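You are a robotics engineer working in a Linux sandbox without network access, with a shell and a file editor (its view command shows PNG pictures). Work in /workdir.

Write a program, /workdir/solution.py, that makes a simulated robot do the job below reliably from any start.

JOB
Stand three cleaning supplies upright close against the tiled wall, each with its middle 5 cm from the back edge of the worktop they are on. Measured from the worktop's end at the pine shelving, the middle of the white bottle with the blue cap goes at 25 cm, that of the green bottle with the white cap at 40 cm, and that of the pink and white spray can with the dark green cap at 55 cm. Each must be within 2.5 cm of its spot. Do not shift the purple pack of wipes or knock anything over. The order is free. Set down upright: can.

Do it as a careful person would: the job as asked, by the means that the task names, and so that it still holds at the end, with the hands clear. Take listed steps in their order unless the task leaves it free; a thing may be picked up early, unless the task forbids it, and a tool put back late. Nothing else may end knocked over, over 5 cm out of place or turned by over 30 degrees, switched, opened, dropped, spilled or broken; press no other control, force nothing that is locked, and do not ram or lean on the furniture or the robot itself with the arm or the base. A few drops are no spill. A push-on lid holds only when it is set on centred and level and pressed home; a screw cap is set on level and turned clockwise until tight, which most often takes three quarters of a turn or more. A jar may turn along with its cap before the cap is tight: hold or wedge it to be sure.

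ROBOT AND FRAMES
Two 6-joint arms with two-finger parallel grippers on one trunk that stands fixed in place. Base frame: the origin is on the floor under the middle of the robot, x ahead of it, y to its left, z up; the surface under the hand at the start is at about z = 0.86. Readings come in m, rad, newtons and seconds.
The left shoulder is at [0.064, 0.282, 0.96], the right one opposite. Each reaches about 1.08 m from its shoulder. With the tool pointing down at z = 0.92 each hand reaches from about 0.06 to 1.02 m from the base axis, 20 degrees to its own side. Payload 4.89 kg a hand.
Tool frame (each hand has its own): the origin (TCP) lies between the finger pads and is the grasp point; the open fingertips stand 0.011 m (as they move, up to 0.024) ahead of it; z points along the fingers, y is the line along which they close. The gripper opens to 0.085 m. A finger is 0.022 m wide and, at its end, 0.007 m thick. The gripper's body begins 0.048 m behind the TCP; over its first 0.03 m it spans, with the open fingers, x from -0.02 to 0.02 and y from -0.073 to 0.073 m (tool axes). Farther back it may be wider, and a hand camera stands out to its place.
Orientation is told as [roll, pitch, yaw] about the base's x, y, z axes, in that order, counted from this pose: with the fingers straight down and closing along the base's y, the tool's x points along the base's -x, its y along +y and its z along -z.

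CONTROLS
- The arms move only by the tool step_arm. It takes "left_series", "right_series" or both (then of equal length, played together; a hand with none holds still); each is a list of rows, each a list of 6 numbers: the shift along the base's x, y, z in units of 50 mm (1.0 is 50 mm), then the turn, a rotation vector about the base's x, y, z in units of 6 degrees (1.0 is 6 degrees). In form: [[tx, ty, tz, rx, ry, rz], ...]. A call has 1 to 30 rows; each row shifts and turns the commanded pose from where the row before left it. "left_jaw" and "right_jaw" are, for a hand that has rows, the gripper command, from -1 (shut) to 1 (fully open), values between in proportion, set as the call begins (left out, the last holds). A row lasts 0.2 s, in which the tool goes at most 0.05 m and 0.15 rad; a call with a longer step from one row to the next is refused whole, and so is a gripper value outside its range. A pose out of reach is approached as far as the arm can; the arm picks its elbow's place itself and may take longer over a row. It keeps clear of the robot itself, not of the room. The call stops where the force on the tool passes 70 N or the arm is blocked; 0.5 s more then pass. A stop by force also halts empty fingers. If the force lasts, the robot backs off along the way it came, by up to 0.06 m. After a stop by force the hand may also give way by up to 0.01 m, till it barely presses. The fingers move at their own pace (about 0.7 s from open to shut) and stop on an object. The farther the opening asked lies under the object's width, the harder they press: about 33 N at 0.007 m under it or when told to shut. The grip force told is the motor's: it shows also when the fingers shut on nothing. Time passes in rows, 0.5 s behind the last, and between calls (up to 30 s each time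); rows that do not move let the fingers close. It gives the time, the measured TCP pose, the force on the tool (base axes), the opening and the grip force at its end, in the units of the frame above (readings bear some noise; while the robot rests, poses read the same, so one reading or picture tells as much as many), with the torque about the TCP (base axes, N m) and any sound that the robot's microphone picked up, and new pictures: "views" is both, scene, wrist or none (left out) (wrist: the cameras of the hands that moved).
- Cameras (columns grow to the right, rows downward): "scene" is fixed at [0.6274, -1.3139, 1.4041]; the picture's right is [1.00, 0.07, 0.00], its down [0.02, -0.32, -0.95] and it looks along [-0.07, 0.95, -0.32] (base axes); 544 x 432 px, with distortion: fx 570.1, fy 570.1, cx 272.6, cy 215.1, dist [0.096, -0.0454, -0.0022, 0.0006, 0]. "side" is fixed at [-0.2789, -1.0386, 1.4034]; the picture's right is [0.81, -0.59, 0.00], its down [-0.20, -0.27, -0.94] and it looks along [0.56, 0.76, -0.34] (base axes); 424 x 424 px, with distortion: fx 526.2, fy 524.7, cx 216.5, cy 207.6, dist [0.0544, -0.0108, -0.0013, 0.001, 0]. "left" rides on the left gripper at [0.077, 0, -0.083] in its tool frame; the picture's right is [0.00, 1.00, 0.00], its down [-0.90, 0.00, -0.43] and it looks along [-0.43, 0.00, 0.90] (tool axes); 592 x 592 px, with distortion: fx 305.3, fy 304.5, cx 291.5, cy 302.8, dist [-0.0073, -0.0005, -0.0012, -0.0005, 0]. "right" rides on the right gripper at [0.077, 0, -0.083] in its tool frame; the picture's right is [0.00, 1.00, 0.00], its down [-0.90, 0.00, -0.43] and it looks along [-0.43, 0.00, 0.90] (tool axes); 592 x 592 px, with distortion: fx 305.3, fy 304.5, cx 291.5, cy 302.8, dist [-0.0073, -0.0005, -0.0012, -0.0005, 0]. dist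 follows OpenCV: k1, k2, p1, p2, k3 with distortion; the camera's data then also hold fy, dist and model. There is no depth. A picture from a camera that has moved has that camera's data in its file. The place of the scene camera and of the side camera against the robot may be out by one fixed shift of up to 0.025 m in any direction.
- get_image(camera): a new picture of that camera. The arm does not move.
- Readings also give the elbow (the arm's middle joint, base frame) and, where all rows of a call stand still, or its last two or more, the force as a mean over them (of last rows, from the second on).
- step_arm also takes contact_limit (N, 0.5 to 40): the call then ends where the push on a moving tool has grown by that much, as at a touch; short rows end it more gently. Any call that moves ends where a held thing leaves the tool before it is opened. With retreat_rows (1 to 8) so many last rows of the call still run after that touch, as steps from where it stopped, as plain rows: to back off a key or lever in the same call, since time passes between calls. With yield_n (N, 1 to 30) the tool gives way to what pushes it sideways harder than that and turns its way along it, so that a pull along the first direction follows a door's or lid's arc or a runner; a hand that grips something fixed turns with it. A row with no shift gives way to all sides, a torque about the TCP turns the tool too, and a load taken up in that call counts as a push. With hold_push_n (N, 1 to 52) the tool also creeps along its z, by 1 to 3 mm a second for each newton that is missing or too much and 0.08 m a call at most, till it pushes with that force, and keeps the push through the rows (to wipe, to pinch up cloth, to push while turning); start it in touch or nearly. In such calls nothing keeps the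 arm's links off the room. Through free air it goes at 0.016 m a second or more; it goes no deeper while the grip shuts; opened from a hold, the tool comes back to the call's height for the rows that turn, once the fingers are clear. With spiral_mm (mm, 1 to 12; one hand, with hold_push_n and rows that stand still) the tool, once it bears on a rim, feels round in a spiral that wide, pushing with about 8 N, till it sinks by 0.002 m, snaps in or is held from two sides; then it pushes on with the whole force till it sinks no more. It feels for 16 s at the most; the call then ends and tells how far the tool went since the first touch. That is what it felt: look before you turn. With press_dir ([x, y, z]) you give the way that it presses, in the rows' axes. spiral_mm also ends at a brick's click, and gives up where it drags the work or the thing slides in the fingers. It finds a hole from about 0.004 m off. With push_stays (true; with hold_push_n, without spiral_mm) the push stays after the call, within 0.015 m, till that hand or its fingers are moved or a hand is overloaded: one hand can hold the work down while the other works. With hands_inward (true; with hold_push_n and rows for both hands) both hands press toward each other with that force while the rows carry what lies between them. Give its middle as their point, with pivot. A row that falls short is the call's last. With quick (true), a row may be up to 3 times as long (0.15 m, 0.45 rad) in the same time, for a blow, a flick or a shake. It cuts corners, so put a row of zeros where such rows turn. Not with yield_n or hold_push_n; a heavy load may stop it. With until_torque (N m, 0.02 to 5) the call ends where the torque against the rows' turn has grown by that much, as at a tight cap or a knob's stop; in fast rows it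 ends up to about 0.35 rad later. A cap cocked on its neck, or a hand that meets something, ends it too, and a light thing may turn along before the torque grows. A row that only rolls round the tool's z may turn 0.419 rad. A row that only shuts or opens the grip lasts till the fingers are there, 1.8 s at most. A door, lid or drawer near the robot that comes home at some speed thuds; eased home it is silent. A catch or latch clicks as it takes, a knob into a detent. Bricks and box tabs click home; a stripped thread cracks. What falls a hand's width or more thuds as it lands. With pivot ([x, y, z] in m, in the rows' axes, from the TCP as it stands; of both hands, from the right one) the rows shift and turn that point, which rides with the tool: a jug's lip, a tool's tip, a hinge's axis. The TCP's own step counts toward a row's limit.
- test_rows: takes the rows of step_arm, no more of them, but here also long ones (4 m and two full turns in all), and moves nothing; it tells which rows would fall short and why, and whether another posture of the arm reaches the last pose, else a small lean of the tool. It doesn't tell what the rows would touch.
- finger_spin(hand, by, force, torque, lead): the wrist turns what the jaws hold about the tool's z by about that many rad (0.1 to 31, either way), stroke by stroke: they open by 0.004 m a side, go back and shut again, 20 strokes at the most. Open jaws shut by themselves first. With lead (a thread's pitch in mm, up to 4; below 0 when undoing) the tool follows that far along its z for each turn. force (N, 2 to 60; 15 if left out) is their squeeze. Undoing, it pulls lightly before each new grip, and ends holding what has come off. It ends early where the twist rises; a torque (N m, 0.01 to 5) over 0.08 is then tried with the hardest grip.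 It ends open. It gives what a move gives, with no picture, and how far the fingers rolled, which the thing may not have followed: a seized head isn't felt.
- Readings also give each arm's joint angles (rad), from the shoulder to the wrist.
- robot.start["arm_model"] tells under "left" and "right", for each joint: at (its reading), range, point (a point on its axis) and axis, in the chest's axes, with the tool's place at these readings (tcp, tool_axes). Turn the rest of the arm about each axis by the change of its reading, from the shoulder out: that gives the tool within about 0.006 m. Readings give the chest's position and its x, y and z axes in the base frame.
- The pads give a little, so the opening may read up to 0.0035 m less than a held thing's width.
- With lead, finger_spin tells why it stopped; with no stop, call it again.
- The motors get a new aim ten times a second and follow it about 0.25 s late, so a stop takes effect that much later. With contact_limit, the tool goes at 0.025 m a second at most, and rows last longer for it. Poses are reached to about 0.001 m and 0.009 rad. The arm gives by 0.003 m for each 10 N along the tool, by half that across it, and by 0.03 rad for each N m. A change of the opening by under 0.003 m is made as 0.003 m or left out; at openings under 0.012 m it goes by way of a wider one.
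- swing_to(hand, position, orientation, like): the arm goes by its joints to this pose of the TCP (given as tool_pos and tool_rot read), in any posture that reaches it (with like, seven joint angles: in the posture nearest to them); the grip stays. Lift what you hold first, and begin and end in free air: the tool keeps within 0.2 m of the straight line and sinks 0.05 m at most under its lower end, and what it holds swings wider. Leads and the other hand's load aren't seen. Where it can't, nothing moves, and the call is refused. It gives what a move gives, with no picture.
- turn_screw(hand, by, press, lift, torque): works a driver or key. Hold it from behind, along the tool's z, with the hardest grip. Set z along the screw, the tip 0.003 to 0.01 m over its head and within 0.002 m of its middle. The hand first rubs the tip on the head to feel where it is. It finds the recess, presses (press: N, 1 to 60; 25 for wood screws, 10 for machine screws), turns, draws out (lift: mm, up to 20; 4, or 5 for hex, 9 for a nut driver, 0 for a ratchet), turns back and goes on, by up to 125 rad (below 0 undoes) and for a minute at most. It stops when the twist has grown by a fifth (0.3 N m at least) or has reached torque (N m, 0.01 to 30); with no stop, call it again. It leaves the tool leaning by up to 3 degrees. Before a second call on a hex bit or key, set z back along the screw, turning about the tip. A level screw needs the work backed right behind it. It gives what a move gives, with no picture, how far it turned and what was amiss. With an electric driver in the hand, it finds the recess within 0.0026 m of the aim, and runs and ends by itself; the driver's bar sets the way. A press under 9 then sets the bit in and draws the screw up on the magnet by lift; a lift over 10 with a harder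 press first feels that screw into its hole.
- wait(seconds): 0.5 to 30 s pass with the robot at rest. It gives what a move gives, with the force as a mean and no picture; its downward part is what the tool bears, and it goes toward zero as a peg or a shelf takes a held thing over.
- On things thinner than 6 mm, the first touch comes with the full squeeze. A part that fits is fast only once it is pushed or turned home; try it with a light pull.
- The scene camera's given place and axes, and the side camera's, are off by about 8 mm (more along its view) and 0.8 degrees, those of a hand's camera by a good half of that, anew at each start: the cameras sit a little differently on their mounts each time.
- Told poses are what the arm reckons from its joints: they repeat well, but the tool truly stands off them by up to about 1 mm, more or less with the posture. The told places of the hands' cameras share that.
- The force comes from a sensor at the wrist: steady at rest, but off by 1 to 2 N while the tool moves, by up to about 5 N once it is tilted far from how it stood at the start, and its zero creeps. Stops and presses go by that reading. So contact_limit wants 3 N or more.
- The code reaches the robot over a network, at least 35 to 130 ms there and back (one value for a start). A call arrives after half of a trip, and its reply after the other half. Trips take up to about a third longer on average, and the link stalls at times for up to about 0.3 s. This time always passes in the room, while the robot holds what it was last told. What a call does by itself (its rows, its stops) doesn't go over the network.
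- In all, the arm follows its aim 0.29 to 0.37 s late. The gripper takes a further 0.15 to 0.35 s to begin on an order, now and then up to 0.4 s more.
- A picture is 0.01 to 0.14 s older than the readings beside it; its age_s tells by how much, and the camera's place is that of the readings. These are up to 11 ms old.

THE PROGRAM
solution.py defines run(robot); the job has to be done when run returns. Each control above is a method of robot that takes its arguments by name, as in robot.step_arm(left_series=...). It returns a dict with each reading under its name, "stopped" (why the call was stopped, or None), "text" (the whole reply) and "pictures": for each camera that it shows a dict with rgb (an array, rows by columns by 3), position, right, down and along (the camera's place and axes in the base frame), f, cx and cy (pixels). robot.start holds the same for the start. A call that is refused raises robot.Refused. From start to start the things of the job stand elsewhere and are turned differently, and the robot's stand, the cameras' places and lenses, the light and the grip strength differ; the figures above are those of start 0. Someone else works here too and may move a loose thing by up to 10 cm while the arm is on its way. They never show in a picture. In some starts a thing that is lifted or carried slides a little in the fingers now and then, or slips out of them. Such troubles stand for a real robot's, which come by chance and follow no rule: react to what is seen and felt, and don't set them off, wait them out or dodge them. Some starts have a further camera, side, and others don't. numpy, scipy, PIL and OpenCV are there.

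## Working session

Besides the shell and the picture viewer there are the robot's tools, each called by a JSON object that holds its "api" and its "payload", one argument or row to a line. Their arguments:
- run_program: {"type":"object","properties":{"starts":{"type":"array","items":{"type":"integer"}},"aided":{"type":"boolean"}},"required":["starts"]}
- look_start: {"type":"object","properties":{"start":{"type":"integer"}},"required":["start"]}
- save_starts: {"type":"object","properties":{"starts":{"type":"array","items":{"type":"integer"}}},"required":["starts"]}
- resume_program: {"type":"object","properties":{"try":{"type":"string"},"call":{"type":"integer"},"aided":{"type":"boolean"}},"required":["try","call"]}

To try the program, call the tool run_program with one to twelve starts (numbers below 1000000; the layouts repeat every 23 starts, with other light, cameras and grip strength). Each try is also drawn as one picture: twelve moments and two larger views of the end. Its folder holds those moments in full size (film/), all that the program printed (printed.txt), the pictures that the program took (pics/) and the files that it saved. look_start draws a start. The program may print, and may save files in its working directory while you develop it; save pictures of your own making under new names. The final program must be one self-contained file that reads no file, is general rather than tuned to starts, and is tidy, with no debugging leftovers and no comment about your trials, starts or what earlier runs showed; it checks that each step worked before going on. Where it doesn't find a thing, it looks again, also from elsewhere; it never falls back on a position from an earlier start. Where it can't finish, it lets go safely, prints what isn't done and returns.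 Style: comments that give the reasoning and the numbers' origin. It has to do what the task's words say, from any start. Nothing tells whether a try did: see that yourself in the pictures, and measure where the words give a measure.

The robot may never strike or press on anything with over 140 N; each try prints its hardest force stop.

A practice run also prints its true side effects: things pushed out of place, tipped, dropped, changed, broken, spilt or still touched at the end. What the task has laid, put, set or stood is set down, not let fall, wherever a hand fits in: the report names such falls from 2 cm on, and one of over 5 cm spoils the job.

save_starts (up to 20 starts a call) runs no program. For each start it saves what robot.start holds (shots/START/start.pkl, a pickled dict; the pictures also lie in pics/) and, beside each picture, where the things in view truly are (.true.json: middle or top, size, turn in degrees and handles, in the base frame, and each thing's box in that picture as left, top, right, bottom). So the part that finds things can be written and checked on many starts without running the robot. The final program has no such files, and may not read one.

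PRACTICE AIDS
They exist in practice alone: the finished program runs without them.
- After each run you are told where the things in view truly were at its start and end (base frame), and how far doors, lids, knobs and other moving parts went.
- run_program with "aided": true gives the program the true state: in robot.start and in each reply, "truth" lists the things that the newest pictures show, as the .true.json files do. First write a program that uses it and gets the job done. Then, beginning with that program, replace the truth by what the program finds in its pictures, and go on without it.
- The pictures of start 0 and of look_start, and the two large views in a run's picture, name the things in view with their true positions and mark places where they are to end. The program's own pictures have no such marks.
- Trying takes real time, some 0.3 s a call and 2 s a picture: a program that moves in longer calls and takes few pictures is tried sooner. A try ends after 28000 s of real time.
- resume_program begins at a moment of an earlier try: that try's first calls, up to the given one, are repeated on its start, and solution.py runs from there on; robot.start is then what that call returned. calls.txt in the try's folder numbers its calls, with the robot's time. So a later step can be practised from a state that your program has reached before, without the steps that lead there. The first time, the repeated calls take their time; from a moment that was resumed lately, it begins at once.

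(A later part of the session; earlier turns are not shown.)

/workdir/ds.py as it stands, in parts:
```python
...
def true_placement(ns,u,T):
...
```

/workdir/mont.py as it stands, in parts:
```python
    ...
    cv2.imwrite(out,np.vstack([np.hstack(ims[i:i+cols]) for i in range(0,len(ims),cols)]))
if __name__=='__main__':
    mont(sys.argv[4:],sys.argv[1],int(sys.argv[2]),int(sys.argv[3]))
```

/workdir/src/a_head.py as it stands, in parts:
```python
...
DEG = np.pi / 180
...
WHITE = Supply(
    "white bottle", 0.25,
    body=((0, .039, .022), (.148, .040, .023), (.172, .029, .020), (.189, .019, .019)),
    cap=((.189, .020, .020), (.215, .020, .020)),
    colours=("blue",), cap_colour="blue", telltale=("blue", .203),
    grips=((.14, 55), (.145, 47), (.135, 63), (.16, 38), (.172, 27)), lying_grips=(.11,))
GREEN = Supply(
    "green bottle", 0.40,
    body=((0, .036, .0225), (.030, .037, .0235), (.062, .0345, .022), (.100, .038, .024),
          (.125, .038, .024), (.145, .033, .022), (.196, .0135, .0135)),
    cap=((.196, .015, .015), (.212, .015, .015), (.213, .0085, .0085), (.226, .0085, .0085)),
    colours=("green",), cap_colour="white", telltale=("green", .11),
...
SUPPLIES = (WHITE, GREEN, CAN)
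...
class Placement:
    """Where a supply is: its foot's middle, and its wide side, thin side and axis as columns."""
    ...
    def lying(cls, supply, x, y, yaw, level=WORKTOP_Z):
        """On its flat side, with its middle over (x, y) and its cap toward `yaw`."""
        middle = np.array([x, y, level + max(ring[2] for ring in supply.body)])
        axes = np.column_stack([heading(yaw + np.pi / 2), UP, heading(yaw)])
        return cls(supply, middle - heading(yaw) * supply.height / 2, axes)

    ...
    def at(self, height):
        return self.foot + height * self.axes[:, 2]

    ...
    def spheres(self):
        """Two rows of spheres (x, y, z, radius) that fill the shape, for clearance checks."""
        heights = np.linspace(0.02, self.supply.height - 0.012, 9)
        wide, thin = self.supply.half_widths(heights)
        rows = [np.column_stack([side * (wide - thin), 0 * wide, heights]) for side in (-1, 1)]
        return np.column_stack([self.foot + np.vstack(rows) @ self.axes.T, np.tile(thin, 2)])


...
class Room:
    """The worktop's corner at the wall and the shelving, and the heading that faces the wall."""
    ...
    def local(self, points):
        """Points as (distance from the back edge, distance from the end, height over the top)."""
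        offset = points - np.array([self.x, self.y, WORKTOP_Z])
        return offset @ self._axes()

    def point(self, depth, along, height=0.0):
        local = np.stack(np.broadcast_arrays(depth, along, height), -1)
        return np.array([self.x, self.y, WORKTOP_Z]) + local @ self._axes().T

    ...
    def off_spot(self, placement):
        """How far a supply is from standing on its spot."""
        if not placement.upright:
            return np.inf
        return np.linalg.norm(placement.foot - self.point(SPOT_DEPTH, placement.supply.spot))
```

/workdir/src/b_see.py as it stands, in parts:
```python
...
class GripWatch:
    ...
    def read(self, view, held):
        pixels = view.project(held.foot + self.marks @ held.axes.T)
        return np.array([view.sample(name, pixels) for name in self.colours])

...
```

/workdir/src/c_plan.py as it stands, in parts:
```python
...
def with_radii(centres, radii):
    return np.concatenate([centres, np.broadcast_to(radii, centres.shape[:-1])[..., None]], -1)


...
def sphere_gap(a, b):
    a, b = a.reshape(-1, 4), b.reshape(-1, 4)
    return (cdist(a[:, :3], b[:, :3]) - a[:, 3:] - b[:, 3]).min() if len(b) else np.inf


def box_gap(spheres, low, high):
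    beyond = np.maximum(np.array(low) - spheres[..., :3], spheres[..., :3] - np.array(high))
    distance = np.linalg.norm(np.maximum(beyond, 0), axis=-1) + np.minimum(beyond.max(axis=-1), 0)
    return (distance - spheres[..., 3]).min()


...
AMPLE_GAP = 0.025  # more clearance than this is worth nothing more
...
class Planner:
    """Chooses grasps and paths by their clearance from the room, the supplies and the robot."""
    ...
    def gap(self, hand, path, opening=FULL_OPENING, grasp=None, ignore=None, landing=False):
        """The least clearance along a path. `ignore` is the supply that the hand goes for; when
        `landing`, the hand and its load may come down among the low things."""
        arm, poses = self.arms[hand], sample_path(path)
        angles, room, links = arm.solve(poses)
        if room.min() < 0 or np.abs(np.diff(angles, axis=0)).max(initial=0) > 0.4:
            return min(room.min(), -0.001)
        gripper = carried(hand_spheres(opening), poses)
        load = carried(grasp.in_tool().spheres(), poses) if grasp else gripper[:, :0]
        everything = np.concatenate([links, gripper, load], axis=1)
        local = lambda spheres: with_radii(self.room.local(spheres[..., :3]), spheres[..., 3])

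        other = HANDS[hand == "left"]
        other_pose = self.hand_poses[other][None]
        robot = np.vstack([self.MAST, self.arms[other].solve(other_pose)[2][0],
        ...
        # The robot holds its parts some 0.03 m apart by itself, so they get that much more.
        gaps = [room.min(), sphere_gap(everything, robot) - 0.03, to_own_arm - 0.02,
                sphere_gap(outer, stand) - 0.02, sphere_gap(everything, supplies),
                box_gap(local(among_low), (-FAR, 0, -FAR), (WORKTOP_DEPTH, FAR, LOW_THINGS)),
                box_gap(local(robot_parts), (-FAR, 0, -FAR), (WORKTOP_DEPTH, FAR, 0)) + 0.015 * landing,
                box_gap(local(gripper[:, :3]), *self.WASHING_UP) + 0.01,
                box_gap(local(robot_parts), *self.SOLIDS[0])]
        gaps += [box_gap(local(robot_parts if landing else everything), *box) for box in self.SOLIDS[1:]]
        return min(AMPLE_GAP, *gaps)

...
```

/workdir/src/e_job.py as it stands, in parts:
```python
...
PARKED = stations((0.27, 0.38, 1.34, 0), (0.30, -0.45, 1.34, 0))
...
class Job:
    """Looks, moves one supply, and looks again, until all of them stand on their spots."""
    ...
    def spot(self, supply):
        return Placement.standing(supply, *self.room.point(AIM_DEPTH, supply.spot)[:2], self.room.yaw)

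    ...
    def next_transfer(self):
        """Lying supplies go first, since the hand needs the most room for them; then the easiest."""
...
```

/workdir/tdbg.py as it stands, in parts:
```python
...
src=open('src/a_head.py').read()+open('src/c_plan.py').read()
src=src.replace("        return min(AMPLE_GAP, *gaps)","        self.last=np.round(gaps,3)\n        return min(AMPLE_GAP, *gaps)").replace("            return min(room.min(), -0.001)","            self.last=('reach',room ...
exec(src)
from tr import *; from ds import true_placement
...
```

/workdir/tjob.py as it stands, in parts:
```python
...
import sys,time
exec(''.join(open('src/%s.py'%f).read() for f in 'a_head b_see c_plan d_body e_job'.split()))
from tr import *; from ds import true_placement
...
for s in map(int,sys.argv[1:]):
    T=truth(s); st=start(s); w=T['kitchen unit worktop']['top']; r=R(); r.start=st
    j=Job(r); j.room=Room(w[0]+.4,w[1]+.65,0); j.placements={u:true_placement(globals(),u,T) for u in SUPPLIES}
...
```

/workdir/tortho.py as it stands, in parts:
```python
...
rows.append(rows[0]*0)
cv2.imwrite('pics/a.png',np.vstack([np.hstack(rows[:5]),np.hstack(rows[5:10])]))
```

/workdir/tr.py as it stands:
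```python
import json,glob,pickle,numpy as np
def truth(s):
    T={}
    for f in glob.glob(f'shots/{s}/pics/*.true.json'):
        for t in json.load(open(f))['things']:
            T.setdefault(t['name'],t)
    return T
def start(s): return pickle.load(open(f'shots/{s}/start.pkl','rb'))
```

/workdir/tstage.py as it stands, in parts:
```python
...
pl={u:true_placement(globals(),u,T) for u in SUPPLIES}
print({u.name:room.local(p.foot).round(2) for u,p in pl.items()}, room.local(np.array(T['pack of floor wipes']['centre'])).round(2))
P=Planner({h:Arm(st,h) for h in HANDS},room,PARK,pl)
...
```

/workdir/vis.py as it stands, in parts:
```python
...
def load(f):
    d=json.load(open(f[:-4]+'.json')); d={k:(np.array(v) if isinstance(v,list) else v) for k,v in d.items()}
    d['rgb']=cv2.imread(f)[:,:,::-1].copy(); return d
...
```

View /workdir/runs/009_start46/film.png

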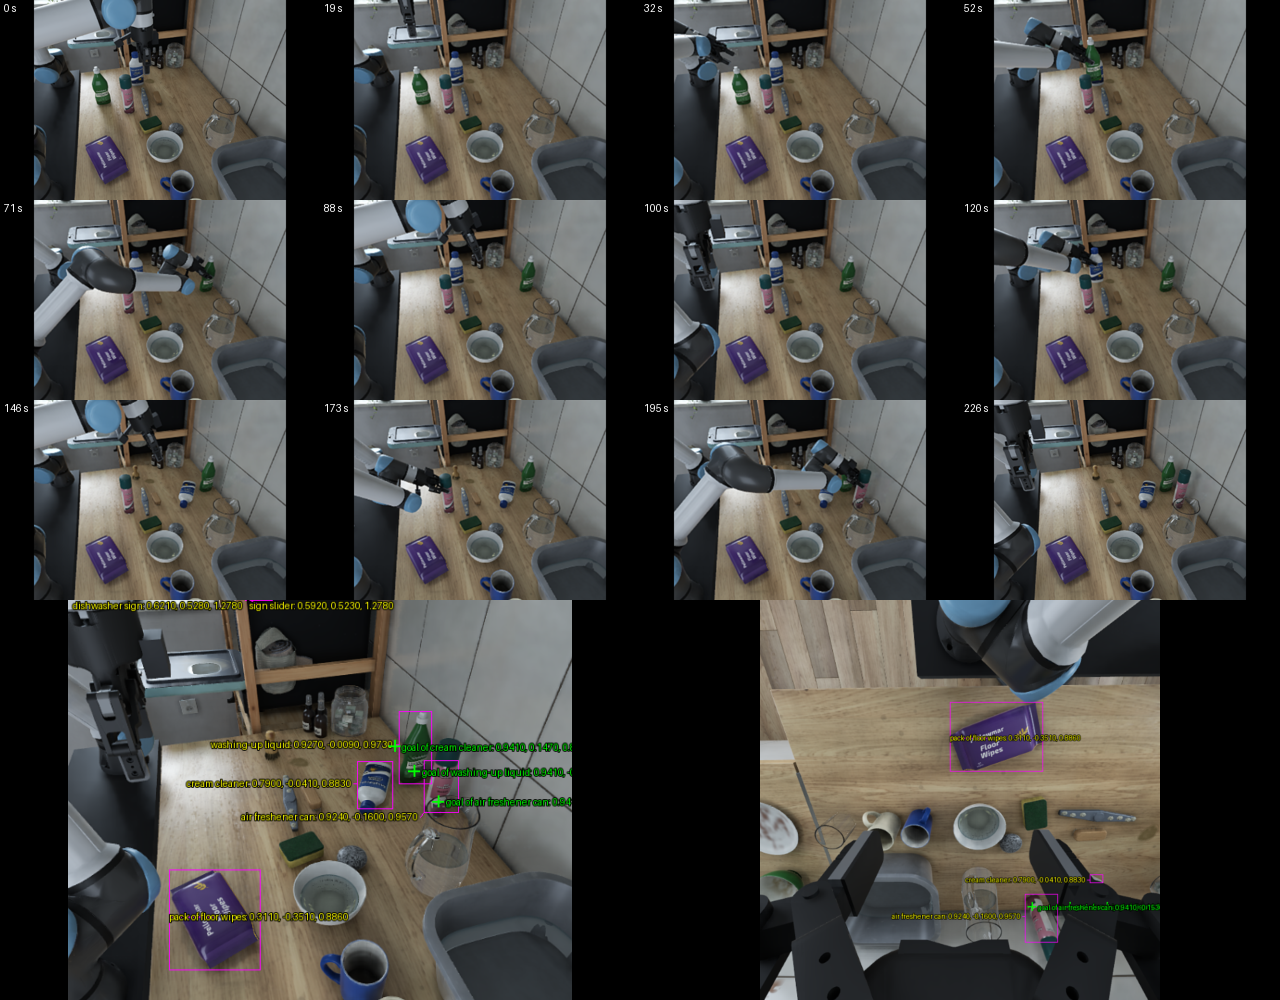

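```bash
cd /workdir; ls runs/009_start46 runs/009_start46/* | head -40; cat runs/009_start46/log.txt | cut -c1-220
```

```text
runs/009_start46/calls.txt
runs/009_start46/film.png
runs/009_start46/log.txt
runs/009_start46/pics.pkl
runs/009_start46/printed.txt
runs/009_start46/solution.py

runs/009_start46:
calls.txt
film
film.png
log.txt
pics
pics.pkl
printed.txt
solution.py

runs/009_start46/film:
00_0s.png
01_19s.png
02_32s.png
03_52s.png
04_71s.png
05_88s.png
06_100s.png
07_120s.png
08_146s.png
09_173s.png
10_195s.png
11_226s.png

runs/009_start46/pics:
000_left.json
000_left.png
000_right.json
000_right.png
000_scene.json
000_scene.png
000_side.json
000_side.png
  step l t=1.9 [0.512, 0.228, 1.221, -0.0, 0.0] w 0.0852 F [0.3, 0.2, -0.8] {} 
  step l t=4.4 [0.36, 0.2, 1.37, 0.001, 0.0] w 0.0852 F [0.2, 0.5, -0.1] {} 
  picture 0 left
  picture 1 right
  step l t=7.6 [0.559, 0.172, 1.259, 0.382, 0.001] w 0.0852 F [-1.0, 0.3, -0.7] {} 
  step r t=10.0 [0.554, -0.228, 1.26, 0.379, -0.003] w 0.0852 F [-0.9, 0.2, -0.3] {} 
  picture 2 left
  picture 3 right
ROOM Room(x=np.float64(0.9814636552665672), y=np.float64(0.390050912964697), yaw=np.float64(-0.0034053906778270296)) {'left': array([ 2.16762027e-03,  1.99455483e-03, -3.18251093e-05,  5.28771742e-03]), 'right': array([-
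  step l t=12.6 [0.561, 0.151, 1.26, 0.386, 0.0] w 0.0852 F [-0.8, 0.9, -1.1] {} 
  step r t=14.1 [0.56, -0.229, 1.26, 0.391, 0.007] w 0.0852 F [-1.2, -0.4, -0.1] {} 
  picture 4 left
  picture 5 right
  step l t=16.7 [0.36, 0.2, 1.37, 0.002, -0.002] w 0.0852 F [0.5, 0.0, -0.4] {} 
  step r t=19.2 [0.359, -0.251, 1.37, -0.005, 0.0] w 0.0852 F [-0.2, -0.4, -0.1] {} 
  picture 6 left
  picture 7 right
  step l t=23.4 [0.27, 0.38, 1.34, -0.002, 0.007] w 0.0852 F [0.3, -0.2, -0.1] {} 
  step r t=25.9 [0.3, -0.449, 1.34, 0.003, 0.002] w 0.0852 F [-0.5, -0.3, -0.6] {} 
SURVEY 4 [('white', [0.53, 0.163, 0.96], 1, np.True_, 0.49), ('green', [0.315, 0.037, 0.96], -11, np.True_, 0.64), ('spray', [0.441, -0.071, 0.96], 0, np.True_, 0.5)]
PERFORM Grasp(supply=Supply(name='green bottle', spot=0.4, body=((0, 0.036, 0.0225), (0.03, 0.037, 0.0235), (0.062, 0.0345, 0.022), (0.1, 0.038, 0.024), (0.125, 0.038, 0.024), (0.145, 0.033, 0.022), (0.196, 0.0135, 0.013
  step r t=32.5 [0.306, 0.039, 1.135, 0.962, -0.202] w 0.0852 F [0.0, -0.1, -0.8] {} 
  picture 8 right
  refit [0.318, 0.0375, 0.96] -11 0.76
  step r t=36.6 [0.309, 0.038, 1.058, 0.96, -0.192] w 0.0852 F [-1.0, 0.0, -1.2] {'contact_limit': 8} 
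  picture 9 right
  refit [0.3162, 0.0354, 0.96] -11 0.33
  step r t=40.7 [0.306, 0.038, 0.98, 0.962, -0.203] w 0.0852 F [-1.2, 0.4, -1.0] {'contact_limit': 8} 
  picture 10 right
  refit [0.3209, 0.0339, 0.96] -11 0.48
  step r t=42.3 [0.311, 0.036, 0.979, 0.951, -0.203] w 0.0852 F [-0.7, 0.9, -1.1] {'contact_limit': 8} 
  step r t=44.8 [0.311, 0.036, 0.98, 0.953, -0.201] w 0.052 F [-0.8, 0.6, -0.7] {'right_jaw': -1.0} 
  picture 11 right
  step r t=46.6 [0.311, 0.036, 1.005, 0.951, -0.2] w 0.052 F [-0.8, 0.3, -4.7] {} 
  picture 12 right
  watch False 0.12 0.01 55
  step r t=49.1 [0.31, 0.036, 1.118, 0.96, -0.2] w 0.052 F [-0.6, 0.1, -5.2] {} 
  picture 13 right
  watch False 0.12 0.01 55
  step r t=51.9 [0.491, 0.021, 1.117, 0.957, -0.136] w 0.052 F [-1.2, 0.6, -3.9] {} 
  picture 14 right
  watch False 0.12 0.01 55
  step r t=54.5 [0.67, 0.006, 1.116, 0.953, -0.071] w 0.0508 F [-0.6, 0.6, -4.2] {} 
  picture 15 right
  watch False 0.12 0.01 55
  step r t=57.2 [0.85, -0.01, 1.115, 0.96, 0.0] w 0.0508 F [-0.9, -0.2, -4.4] {} 
  picture 16 right
  watch False 0.12 0.01 55
  step r t=63.5 [0.916, -0.01, 1.005, 0.96, -0.001] w 0.0508 F [-1.3, 0.0, -4.1] {'contact_limit': 5} 
  picture 17 right
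  watch False 0.12 0.01 55
  step r t=68.3 [0.916, -0.009, 0.98, 0.96, -0.0] w 0.0508 F [-1.0, 0.3, -3.0] {'contact_limit': 4} stopped in row 20 (right hand): the force on the tool changed by as much as was asked; the commanded pose now lies on th
  picture 18 right
  watch False 0.12 0.01 55
  step r t=71.0 [0.916, -0.01, 0.98, 0.958, -0.0] w 0.0852 F [-1.1, 0.2, -1.1] {'right_jaw': 1.0} 
  step r t=74.3 [0.916, -0.009, 1.136, 0.958, -0.0] w 0.0852 F [-0.7, -0.1, -1.4] {} 
  step r t=76.2 [0.916, -0.009, 1.136, 0.958, -0.0] w 0.0852 F [-1.0, -0.1, -1.6] {'right_jaw': 1.0} 
  step r t=81.5 [0.3, -0.449, 1.34, 0.002, 0.002] w 0.0852 F [0.2, -0.1, -0.4] {} 
  step l t=84.8 [0.561, 0.152, 1.26, 0.386, 0.003] w 0.0852 F [-1.0, 0.4, -0.9] {} 
  step r t=87.8 [0.559, -0.228, 1.26, 0.384, -0.006] w 0.0852 F [-1.1, -0.3, -0.7] {} 
  picture 19 left
  picture 20 right
  step l t=90.5 [0.36, 0.199, 1.37, -0.002, -0.0] w 0.0852 F [-0.1, 0.0, -0.7] {} 
  step r t=93.0 [0.36, -0.251, 1.37, 0.004, 0.0] w 0.0852 F [-0.5, 0.0, 0.1] {} 
  picture 21 left
  picture 22 right
  step l t=97.3 [0.27, 0.38, 1.34, -0.004, 0.0] w 0.0852 F [-0.6, -0.1, -0.5] {} 
  step r t=99.7 [0.3, -0.449, 1.341, -0.0, 0.002] w 0.0852 F [-0.4, 0.6, -0.5] {} 
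SURVEY 4 [('white', [0.53, 0.162, 0.96], 0, np.True_, 0.5), ('green', [0.917, -0.006, 0.96], 15, np.True_, 0.26), ('spray', [0.442, -0.07, 0.96], 0, np.True_, 0.48)]
PERFORM Grasp(supply=Supply(name='white bottle', spot=0.25, body=((0, 0.039, 0.022), (0.148, 0.04, 0.023), (0.172, 0.029, 0.02), (0.189, 0.019, 0.019)), cap=((0.189, 0.02, 0.02), (0.215, 0.02, 0.02)), colours=('blue',), 
  step r t=106.2 [0.52, 0.162, 1.135, 0.965, 0.007] w 0.0852 F [-1.2, -0.2, -0.9] {} 
  picture 23 right
  refit [0.5383, 0.1633, 0.96] 0 0.76
  step r t=109.9 [0.528, 0.163, 1.068, 0.958, 0.007] w 0.0852 F [-1.1, 0.6, -0.4] {'contact_limit': 8} 
  picture 24 right
  refit [0.5424, 0.1632, 0.96] 0 0.55
  step r t=113.6 [0.533, 0.164, 1.0, 0.955, -0.003] w 0.0852 F [-0.5, -0.2, -0.9] {'contact_limit': 8} 
  picture 25 right
  refit [0.5332, 0.1628, 0.96] 0 0.34
  step r t=115.2 [0.524, 0.163, 1.0, 0.965, 0.009] w 0.0852 F [-1.0, 0.1, -0.6] {'contact_limit': 8} 
  step r t=117.8 [0.524, 0.163, 0.999, 0.965, 0.008] w 0.0452 F [-0.8, -0.2, -1.0] {'right_jaw': -1.0} 
  picture 26 right
  step r t=119.7 [0.523, 0.162, 1.024, 0.962, 0.007] w 0.0452 F [-1.6, 0.6, -8.2] {} 
  picture 27 right
  watch False 0.14 0.01 55
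  step r t=122.2 [0.524, 0.164, 1.138, 0.967, 0.007] w 0.0452 F [-1.0, 0.1, -8.0] {} 
  picture 28 right
  watch False 0.14 0.01 55
  step r t=124.7 [0.688, 0.149, 1.136, 0.96, 0.182] w 0.0452 F [-1.6, -0.4, -7.9] {} 
  picture 29 right
  watch False 0.14 0.01 55
  step r t=126.5 [0.803, 0.141, 1.137, 0.96, 0.293] w 0.0241 F [-1.6, 0.3, 0.0] {} stopped in row 5 (right hand): the held thing left the tool; the commanded pose is now the measured one
  step r t=128.6 [0.803, 0.141, 1.135, 0.958, 0.292] w 0.0 F [-1.0, 0.2, -0.6] {} 
  step r t=131.5 [0.803, 0.141, 1.135, 0.958, 0.292] w 0.0852 F [-0.9, 0.4, -0.5] {'right_jaw': 1.0} 
  step r t=137.0 [0.299, -0.449, 1.34, 0.005, 0.004] w 0.0852 F [0.0, 0.3, -0.7] {} 
  step l t=140.3 [0.561, 0.152, 1.261, 0.379, 0.003] w 0.0852 F [-1.5, 0.4, -1.0] {} 
  step r t=143.3 [0.559, -0.229, 1.26, 0.381, -0.003] w 0.0852 F [-0.4, -0.5, -0.7] {} 
  picture 30 left
  picture 31 right
  step l t=146.0 [0.36, 0.2, 1.37, 0.007, -0.0] w 0.0852 F [0.0, 0.4, -0.7] {} 
  step r t=148.5 [0.36, -0.25, 1.37, -0.0, -0.001] w 0.0852 F [-0.8, 0.4, -0.9] {} 
  picture 32 left
  picture 33 right
  step l t=153.0 [0.27, 0.38, 1.34, -0.0, 0.0] w 0.0852 F [-0.4, -0.2, -0.3] {} 
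  step r t=155.4 [0.3, -0.449, 1.34, -0.0, -0.001] w 0.0852 F [-0.2, -0.3, -0.1] {} 
SURVEY 4 [('white', [0.784, -0.037, 0.883], -121, np.False_, 0.47), ('green', [0.916, -0.006, 0.96], -164, np.True_, 0.24), ('spray', [0.442, -0.07, 0.96], 0, np.True_, 0.49)]
PERFORM Grasp(supply=Supply(name='spray can', spot=0.55, body=((0, 0.028, 0.028), (0.162, 0.028, 0.028)), cap=((0.162, 0.027, 0.027), (0.208, 0.026, 0.026), (0.214, 0.02, 0.02)), colours=('pink', 'teal'), cap_colour='tea
  step r t=160.0 [0.432, -0.07, 1.135, 0.979, -0.001] w 0.0852 F [-1.0, 0.1, -0.3] {} 
  picture 34 right
  refit [0.446, -0.0731, 0.96] 0 0.86
  step r t=163.8 [0.436, -0.074, 1.065, 0.978, 0.001] w 0.0852 F [-1.5, 0.2, -0.4] {'contact_limit': 8} 
  picture 35 right
  refit [0.4472, -0.0731, 0.96] 0 0.63
  step r t=167.5 [0.437, -0.073, 0.995, 0.978, 0.001] w 0.0852 F [-0.8, 0.6, -0.3] {'contact_limit': 8} 
  picture 36 right
  refit [0.4485, -0.0731, 0.96] 0 0.27
  step r t=169.1 [0.438, -0.072, 0.995, 0.978, 0.001] w 0.0852 F [-0.7, 0.9, -0.3] {'contact_limit': 8} 
  step r t=171.6 [0.438, -0.072, 0.995, 0.974, -0.0] w 0.0568 F [-1.1, -0.8, -1.3] {'right_jaw': -1.0} 
  picture 37 right
  step r t=173.4 [0.439, -0.073, 1.02, 0.972, 0.0] w 0.0564 F [-0.7, -0.3, -3.8] {} 
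  picture 38 right
  watch True 0.157 0.009 55
  step r t=175.4 [0.439, -0.073, 1.045, 0.972, 0.0] w 0.0564 F [-0.9, 0.7, -4.5] {} 
  picture 39 right
  watch False 0.157 0.009 55
  step r t=178.0 [0.439, -0.073, 1.161, 0.974, 0.0] w 0.0564 F [-0.9, 0.7, -4.3] {} 
  picture 40 right
  watch False 0.157 0.009 55
  step r t=180.7 [0.645, -0.114, 1.156, 0.969, -0.264] w 0.0564 F [-1.4, 0.3, -4.2] {} 
  picture 41 right
  watch False 0.157 0.009 55
  step r t=183.5 [0.849, -0.156, 1.152, 0.958, -0.523] w 0.0564 F [-1.4, 0.4, -3.8] {} 
  picture 42 right
  watch False 0.157 0.009 55
  step r t=189.8 [0.919, -0.155, 1.043, 0.965, -0.534] w 0.0564 F [-0.7, 0.7, -4.0] {'contact_limit': 5} 
  picture 43 right
  watch False 0.157 0.009 55
  step r t=194.9 [0.918, -0.155, 1.016, 0.968, -0.532] w 0.0564 F [-0.6, 0.6, -3.2] {'contact_limit': 4} stopped in row 22 (right hand): the force on the tool changed by as much as was asked; the commanded pose now lies 
  picture 44 right
  watch False 0.157 0.009 55
  step r t=197.5 [0.918, -0.156, 1.016, 0.967, -0.532] w 0.0848 F [-0.7, 0.8, -0.9] {'right_jaw': 1.0} 
  step r t=200.3 [0.918, -0.156, 1.135, 0.965, -0.534] w 0.0848 F [-0.2, 0.8, -1.9] {} 
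  step r t=202.2 [0.918, -0.156, 1.135, 0.965, -0.534] w 0.0848 F [-0.2, 0.8, -1.6] {'right_jaw': 1.0} 
  step r t=207.2 [0.3, -0.45, 1.34, 0.004, 0.0] w 0.0848 F [-0.1, -0.2, -0.4] {} 
  step l t=210.4 [0.56, 0.151, 1.26, 0.388, 0.003] w 0.0852 F [-1.6, 0.4, -1.1] {} 
  step r t=213.5 [0.56, -0.228, 1.26, 0.381, -0.003] w 0.0848 F [-1.1, -0.2, -1.1] {} 
  picture 45 left
  picture 46 right
  step l t=216.2 [0.36, 0.2, 1.37, -0.002, 0.0] w 0.0852 F [0.5, 0.3, -0.2] {} 
  step r t=218.7 [0.36, -0.25, 1.37, 0.002, 0.005] w 0.0848 F [-0.3, 0.1, 0.0] {} 
  picture 47 left
  picture 48 right
  step l t=223.0 [0.27, 0.38, 1.34, -0.005, -0.002] w 0.0852 F [-0.1, 0.0, -0.6] {} 
  step r t=225.5 [0.3, -0.45, 1.34, -0.002, -0.002] w 0.0848 F [-1.1, -0.3, 0.0] {} 
SURVEY 4 [('white', [0.784, -0.036, 0.883], -121, np.False_, 0.47), ('green', [0.914, -0.012, 0.96], 177, np.True_, 0.26), ('spray', [0.915, -0.158, 0.96], 0, np.True_, 0.49)]
```

```bash
cd /workdir; cat > sp.py <<'E'
"""python3 sp.py runs/X cols size idx...  -> pics/a.png"""
import sys,pickle,cv2,numpy as np
d=pickle.load(open(sys.argv[1]+'/pics.pkl','rb')); cols,size=int(sys.argv[2]),int(sys.argv[3]); ims=[]
for i in map(int,sys.argv[4:]):
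    im=cv2.resize(np.asarray(d['pics'][i]['pic']['rgb'])[:,:,::-1].copy(),(size,size),interpolation=cv2.INTER_AREA)
    cv2.putText(im,'%d %s'%(i,d['pics'][i]['hand']),(4,16),0,.55,(0,255,255),1); ims.append(im)
while len(ims)%cols: ims.append(0*ims[0])
cv2.imwrite('pics/a.png',np.vstack([np.hstack(ims[i:i+cols]) for i in range(0,len(ims),cols)]))
E
python3 sp.py runs/009_start46 3 500 45 46 47 48 25 36
```

```text
(no output)
```

View /workdir/pics/a.png

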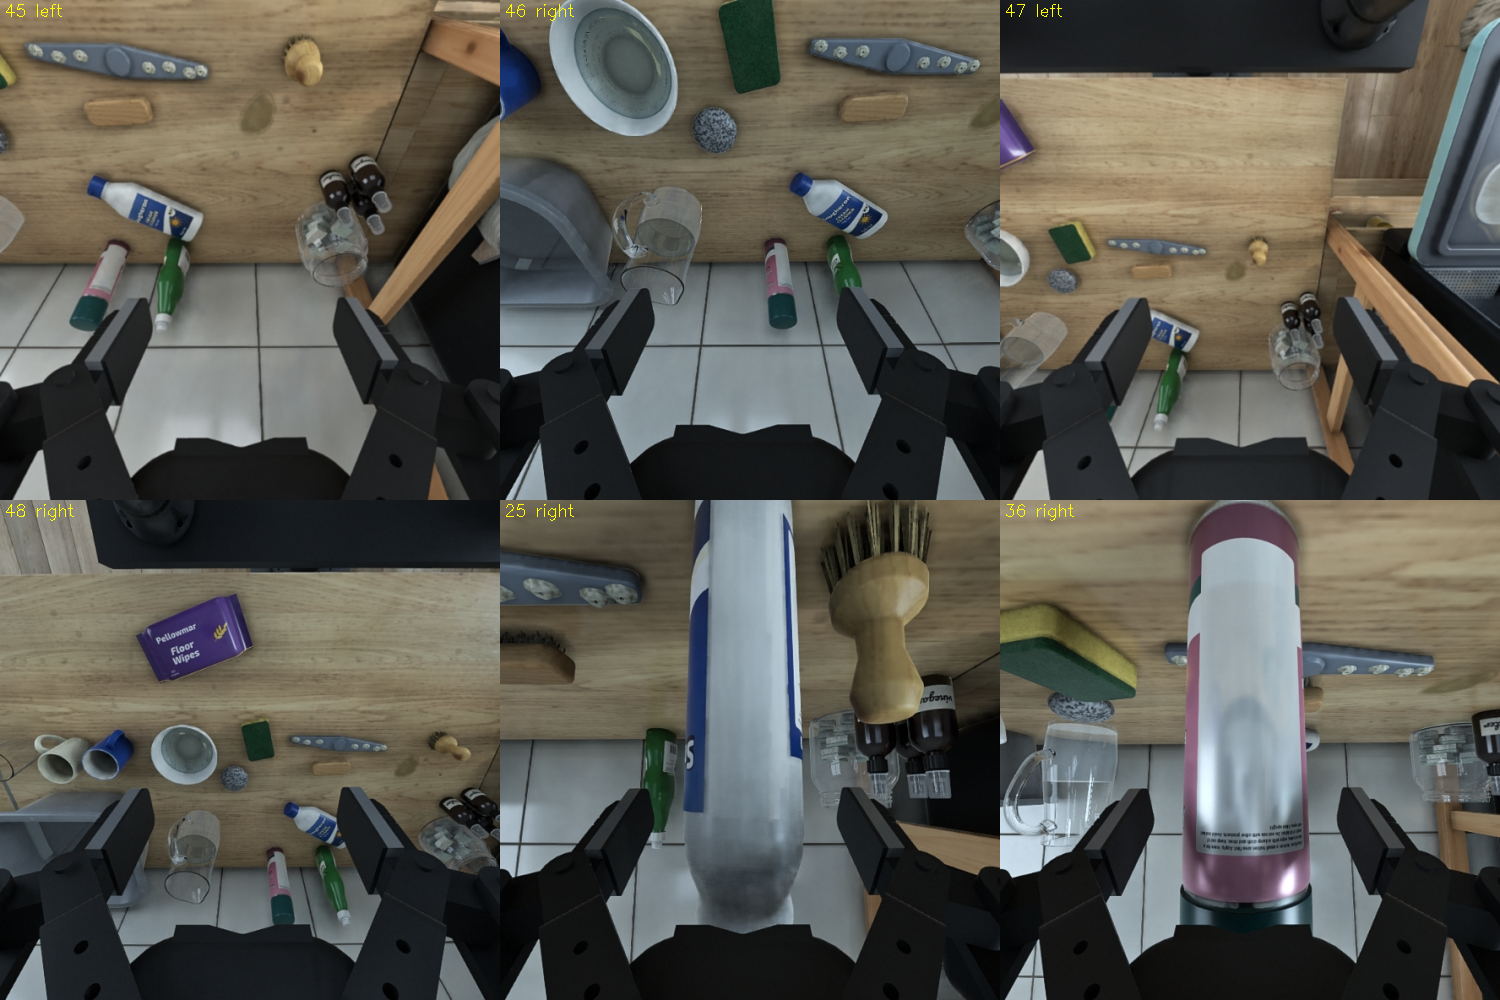

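```bash
cd /workdir; cat > tlie.py <<'E'
"""offline: can a supply that lies at a random place be brought to its spot?  tlie.py first last"""
import sys,time
src=''.join(open('src/%s.py'%f).read() for f in 'a_head b_see c_plan d_body e_job'.split())
src=src.replace("        return min(AMPLE_GAP, *gaps)","        self.last=np.round(gaps,3)\n        return min(AMPLE_GAP, *gaps)").replace("            return min(room.min(), -0.001)","            self.last=('reach',room.min().round(3),room.argmin(),len(room),np.abs(np.diff(angles, axis=0)).max(initial=0).round(2))\n            return min(room.min(), -0.001)")
exec(src)
np.set_printoptions(linewidth=200,suppress=True,legacy='1.25')
from tr import *; from ds import true_placement
class R: pass
def case(k):
    rng=np.random.default_rng(abs(k)); s=int(rng.integers(23))
    if k==-1: s=0
    if k==-9: s=9
    T=truth(s); w=T['kitchen unit worktop']['top']; r=R(); r.start=start(s)
    j=Job(r); j.room=Room(w[0]+.4,w[1]+.65,0); j.placements={u:true_placement(globals(),u,T) for u in SUPPLIES}
    j.body.poses=lambda:dict(PARKED); j.wipes=np.array(T['pack of floor wipes']['centre'])
    if k==-9: return j,GREEN,s
    if k==-1:
        j.placements[GREEN]=j.spot(GREEN); j.placements[WHITE]=Placement.lying(WHITE,.787,-.045,-121*DEG); return j,WHITE,s
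    u=SUPPLIES[rng.integers(3)]
    for v in SUPPLIES:
        if rng.random()<.5 or not j.placements[v].upright: j.placements[v]=j.spot(v)
    while True:
        p=Placement.lying(u,*j.room.point(rng.uniform(.06,.75),rng.uniform(.12,.72))[:2],rng.uniform(-np.pi,np.pi)); sp=p.spheres(); loc=with_radii(j.room.local(sp[:,:3]),sp[:,3])
        if min(sphere_gap(sp,j.placements[v].spheres()) for v in SUPPLIES if v is not u)>0 and min(box_gap(loc,*b) for b in Planner.SOLIDS)>0: break
    j.placements[u]=p; return j,u,s
def stub(j):
    def bare(views,point,radius):
        return j.room.local(point)[0]+radius<.801 and j.room.local(point)[1]>radius and np.linalg.norm((j.wipes-point)[:2])>radius+.1 and all(sphere_gap(p.spheres()*[1,1,0,1],np.r_[point[:2],0,radius])>0 for p in j.placements.values())
    globals()['is_bare']=bare
if __name__=='__main__':
  ks=range(int(sys.argv[1]),int(sys.argv[2])) if sys.argv[1]!='k' else map(int,sys.argv[2:])
  for k in ks:
    j,u,s=case(k); stub(j); p=j.placements[u]; t0=time.time(); out=[]
    head='%d L%d bk%.2f %s d%.2f a%.2f y%d others %s:'%(k,s,j.room.x,u.name[:5],*j.room.local(p.at(.11))[:2],p.yaw/DEG,[v.name[0] for v in SUPPLIES if j.room.off_spot(j.placements[v])<.02])
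    for n in range(6):
        t=j.next_transfer()
        if not t: break
        g=t.grasp; j.placements[g.supply]=t.goal
        out.append('%s%s(h%d t%d)%s'%(g.supply.name[0],t.hand[0].upper(),g.height*1e3,g.tilt/DEG,'' if j.room.off_spot(t.goal)<.02 else '>stop' if t.goal.upright else '>lie%d'%(t.goal.yaw/DEG)))
        if j.room.off_spot(j.placements[u])<.02: break
    print('ok  ' if j.room.off_spot(j.placements[u])<.02 else 'FAIL',head,*out,'%.0fs'%(time.time()-t0),flush=True)
E
(python3 tlie.py 0 30 > /tmp/a.txt &  (python3 tlie.py k -1 -9; python3 tlie.py 30 60) > /tmp/b.txt; wait); cat /tmp/a.txt /tmp/b.txt | sort -k1,1 -k6,6
```

```text
FAIL 28 L15 bk0.99 spray d0.10 a0.32 y135 others []: wR(h140 t55) gR(h120 t55) 4s
FAIL 3 L18 bk1.04 white d0.12 a0.38 y-7 others []: gR(h120 t55) sR(h135 t56) 3s
FAIL 53 L17 bk0.99 white d0.13 a0.52 y114 others ['g']: sR(h135 t56) 6s
FAIL 4 L16 bk1.04 spray d0.18 a0.64 y15 others []: gL(h120 t55) wL(h145 t47) 3s
FAIL -9 L9 bk1.04 green d0.19 a0.50 y59 others []: sR(h135 t56) wR(h140 t55) 25s
FAIL 59 L18 bk1.04 green d0.19 a0.22 y-177 others ['s']: wR(h135 t63) 2s
FAIL -1 L0 bk0.99 white d0.21 a0.44 y-121 others ['g']: sR(h135 t56) 1s
FAIL 50 L17 bk0.99 spray d0.23 a0.51 y-156 others []: gR(h120 t55) wR(h140 t55) 5s
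FAIL 13 L20 bk0.99 spray d0.26 a0.61 y-150 others []: gL(h120 t55) wL(h145 t47) 4s
FAIL 7 L21 bk0.99 green d0.26 a0.64 y-178 others ['s']: wR(h140 t55) 2s
FAIL 1 L10 bk0.99 green d0.27 a0.38 y117 others []: sR(h135 t56) wR(h140 t55) 33s
FAIL 44 L15 bk0.99 white d0.29 a0.52 y41 others ['g']: sR(h135 t56) 19s
FAIL 12 L14 bk0.99 white d0.30 a0.26 y61 others ['g', 's']: 5s
FAIL 8 L16 bk1.04 white d0.31 a0.18 y-7 others ['g']: sR(h135 t56) 1s
FAIL 54 L7 bk0.99 white d0.39 a0.55 y-128 others ['g']: sR(h138 t49) 2s
FAIL 34 L1 bk0.99 white d0.40 a0.59 y137 others ['g']: sR(h135 t56) 2s
FAIL 55 L22 bk0.99 spray d0.40 a0.57 y73 others ['g']: wL(h160 t38) 2s
FAIL 10 L17 bk0.99 spray d0.41 a0.20 y68 others ['w']: gR(h120 t55) 1s
FAIL 45 L21 bk0.99 green d0.41 a0.59 y106 others []: wR(h140 t55) sR(h138 t49) 4s
FAIL 56 L8 bk1.04 spray d0.43 a0.26 y38 others ['w']: gR(h120 t55) 2s
FAIL 52 L22 bk0.99 green d0.44 a0.70 y-36 others ['s']: wL(h160 t38) 2s
FAIL 15 L21 bk0.99 spray d0.45 a0.20 y78 others ['g']: wR(h140 t55) 2s
FAIL 24 L8 bk1.04 white d0.45 a0.46 y134 others []: gR(h120 t55) sR(h135 t56) 5s
FAIL 39 L22 bk0.99 green d0.46 a0.59 y-125 others ['s']: wL(h160 t38) 4s
FAIL 33 L20 bk0.99 green d0.47 a0.34 y92 others ['s']: wL(h145 t47) 4s
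FAIL 43 L11 bk0.99 green d0.47 a0.26 y90 others ['w']: sR(h135 t56) 3s
FAIL 2 L19 bk0.99 white d0.48 a0.56 y-112 others ['s']: gR(h125 t47) 2s
FAIL 16 L12 bk1.04 green d0.49 a0.14 y134 others ['w', 's']: 1s
FAIL 21 L6 bk0.99 spray d0.49 a0.71 y-27 others []: gR(h125 t47) wR(h140 t55) 5s
FAIL 14 L3 bk0.99 spray d0.50 a0.45 y94 others ['w']: gL(h120 t55) 2s
FAIL 23 L0 bk0.99 spray d0.51 a0.63 y-107 others ['g']: wR(h140 t55) 2s
FAIL 48 L2 bk0.99 green d0.51 a0.64 y32 others []: sR(h135 t56) wR(h140 t55) 15s
FAIL 31 L12 bk1.04 spray d0.53 a0.14 y-161 others ['w']: gR(h120 t55) 1s
FAIL 36 L8 bk1.04 white d0.53 a0.43 y12 others ['s']: gR(h120 t55) 2s
FAIL 29 L21 bk0.99 white d0.61 a0.49 y173 others ['s']: gR(h120 t55) 13s
FAIL 0 L19 bk0.99 green d0.62 a0.67 y38 others ['w', 's']: 5s
FAIL 26 L19 bk0.99 green d0.62 a0.45 y48 others ['w']: sR(h138 t49) 10s
FAIL 35 L2 bk0.99 green d0.68 a0.61 y145 others ['w']: sR(h135 t56) 16s
FAIL 27 L0 bk0.99 spray d0.71 a0.59 y-176 others ['w', 'g']: 1s
FAIL 5 L15 bk0.99 spray d0.73 a0.66 y123 others []: wR(h140 t55) gR(h120 t55) 3s
FAIL 49 L0 bk0.99 green d0.74 a0.42 y-139 others []: wR(h140 t55) sR(h135 t56) 8s
FAIL 6 L10 bk0.99 green d0.74 a0.50 y62 others ['w', 's']: 4s
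ok   17 L17 bk0.99 spray d0.21 a0.35 y-25 others ['w']: sR(h110 t85)>lie90 sR(h110 t58) 1s
ok   19 L13 bk0.99 green d0.27 a0.55 y101 others ['s']: gL(h115 t65) 0s
ok   37 L3 bk0.99 spray d0.28 a0.39 y173 others ['w', 'g']: sR(h110 t85)>lie90 sR(h110 t58) 1s
ok   11 L3 bk0.99 white d0.31 a0.42 y58 others ['s']: wL(h110 t65) 0s
ok   57 L1 bk0.99 spray d0.33 a0.22 y-25 others ['w']: sR(h110 t85)>lie90 sR(h110 t58) 1s
ok   40 L12 bk1.04 spray d0.53 a0.67 y-8 others []: sR(h110 t85)>lie90 sR(h110 t58) 0s
ok   32 L20 bk0.99 white d0.54 a0.70 y168 others ['g', 's']: wL(h110 t65) 0s
ok   9 L9 bk1.04 spray d0.56 a0.67 y129 others ['w', 'g']: sR(h110 t58) 0s
ok   25 L11 bk0.99 white d0.60 a0.20 y-98 others ['g', 's']: wL(h110 t65) 0s
ok   30 L2 bk0.99 white d0.60 a0.64 y-62 others ['g']: wL(h110 t65) 0s
ok   42 L2 bk0.99 spray d0.60 a0.20 y-17 others ['w']: sR(h110 t58) 0s
ok   51 L8 bk1.04 spray d0.60 a0.25 y110 others ['w', 'g']: sR(h110 t58) 0s
ok   22 L17 bk0.99 green d0.64 a0.15 y19 others ['w']: sR(h135 t56) gR(h115 t65) 3s
ok   41 L15 bk0.99 spray d0.64 a0.33 y4 others ['g']: sR(h110 t65) 0s
ok   58 L11 bk0.99 white d0.64 a0.21 y-70 others ['g', 's']: wL(h110 t65) 0s
ok   47 L2 bk0.99 spray d0.65 a0.43 y-115 others ['g']: sR(h110 t58) 1s
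ok   38 L5 bk0.99 green d0.70 a0.15 y120 others ['w']: gR(h65 t85)>lie90 gL(h115 t65) 1s
ok   46 L11 bk0.99 spray d0.70 a0.17 y46 others ['w', 'g']: sR(h110 t58) 0s
ok   18 L20 bk0.99 green d0.73 a0.46 y51 others ['s']: wL(h145 t47) gL(h115 t65) 3s
ok   20 L20 bk0.99 white d0.74 a0.54 y-18 others ['g']: wL(h110 t65) 0s
```

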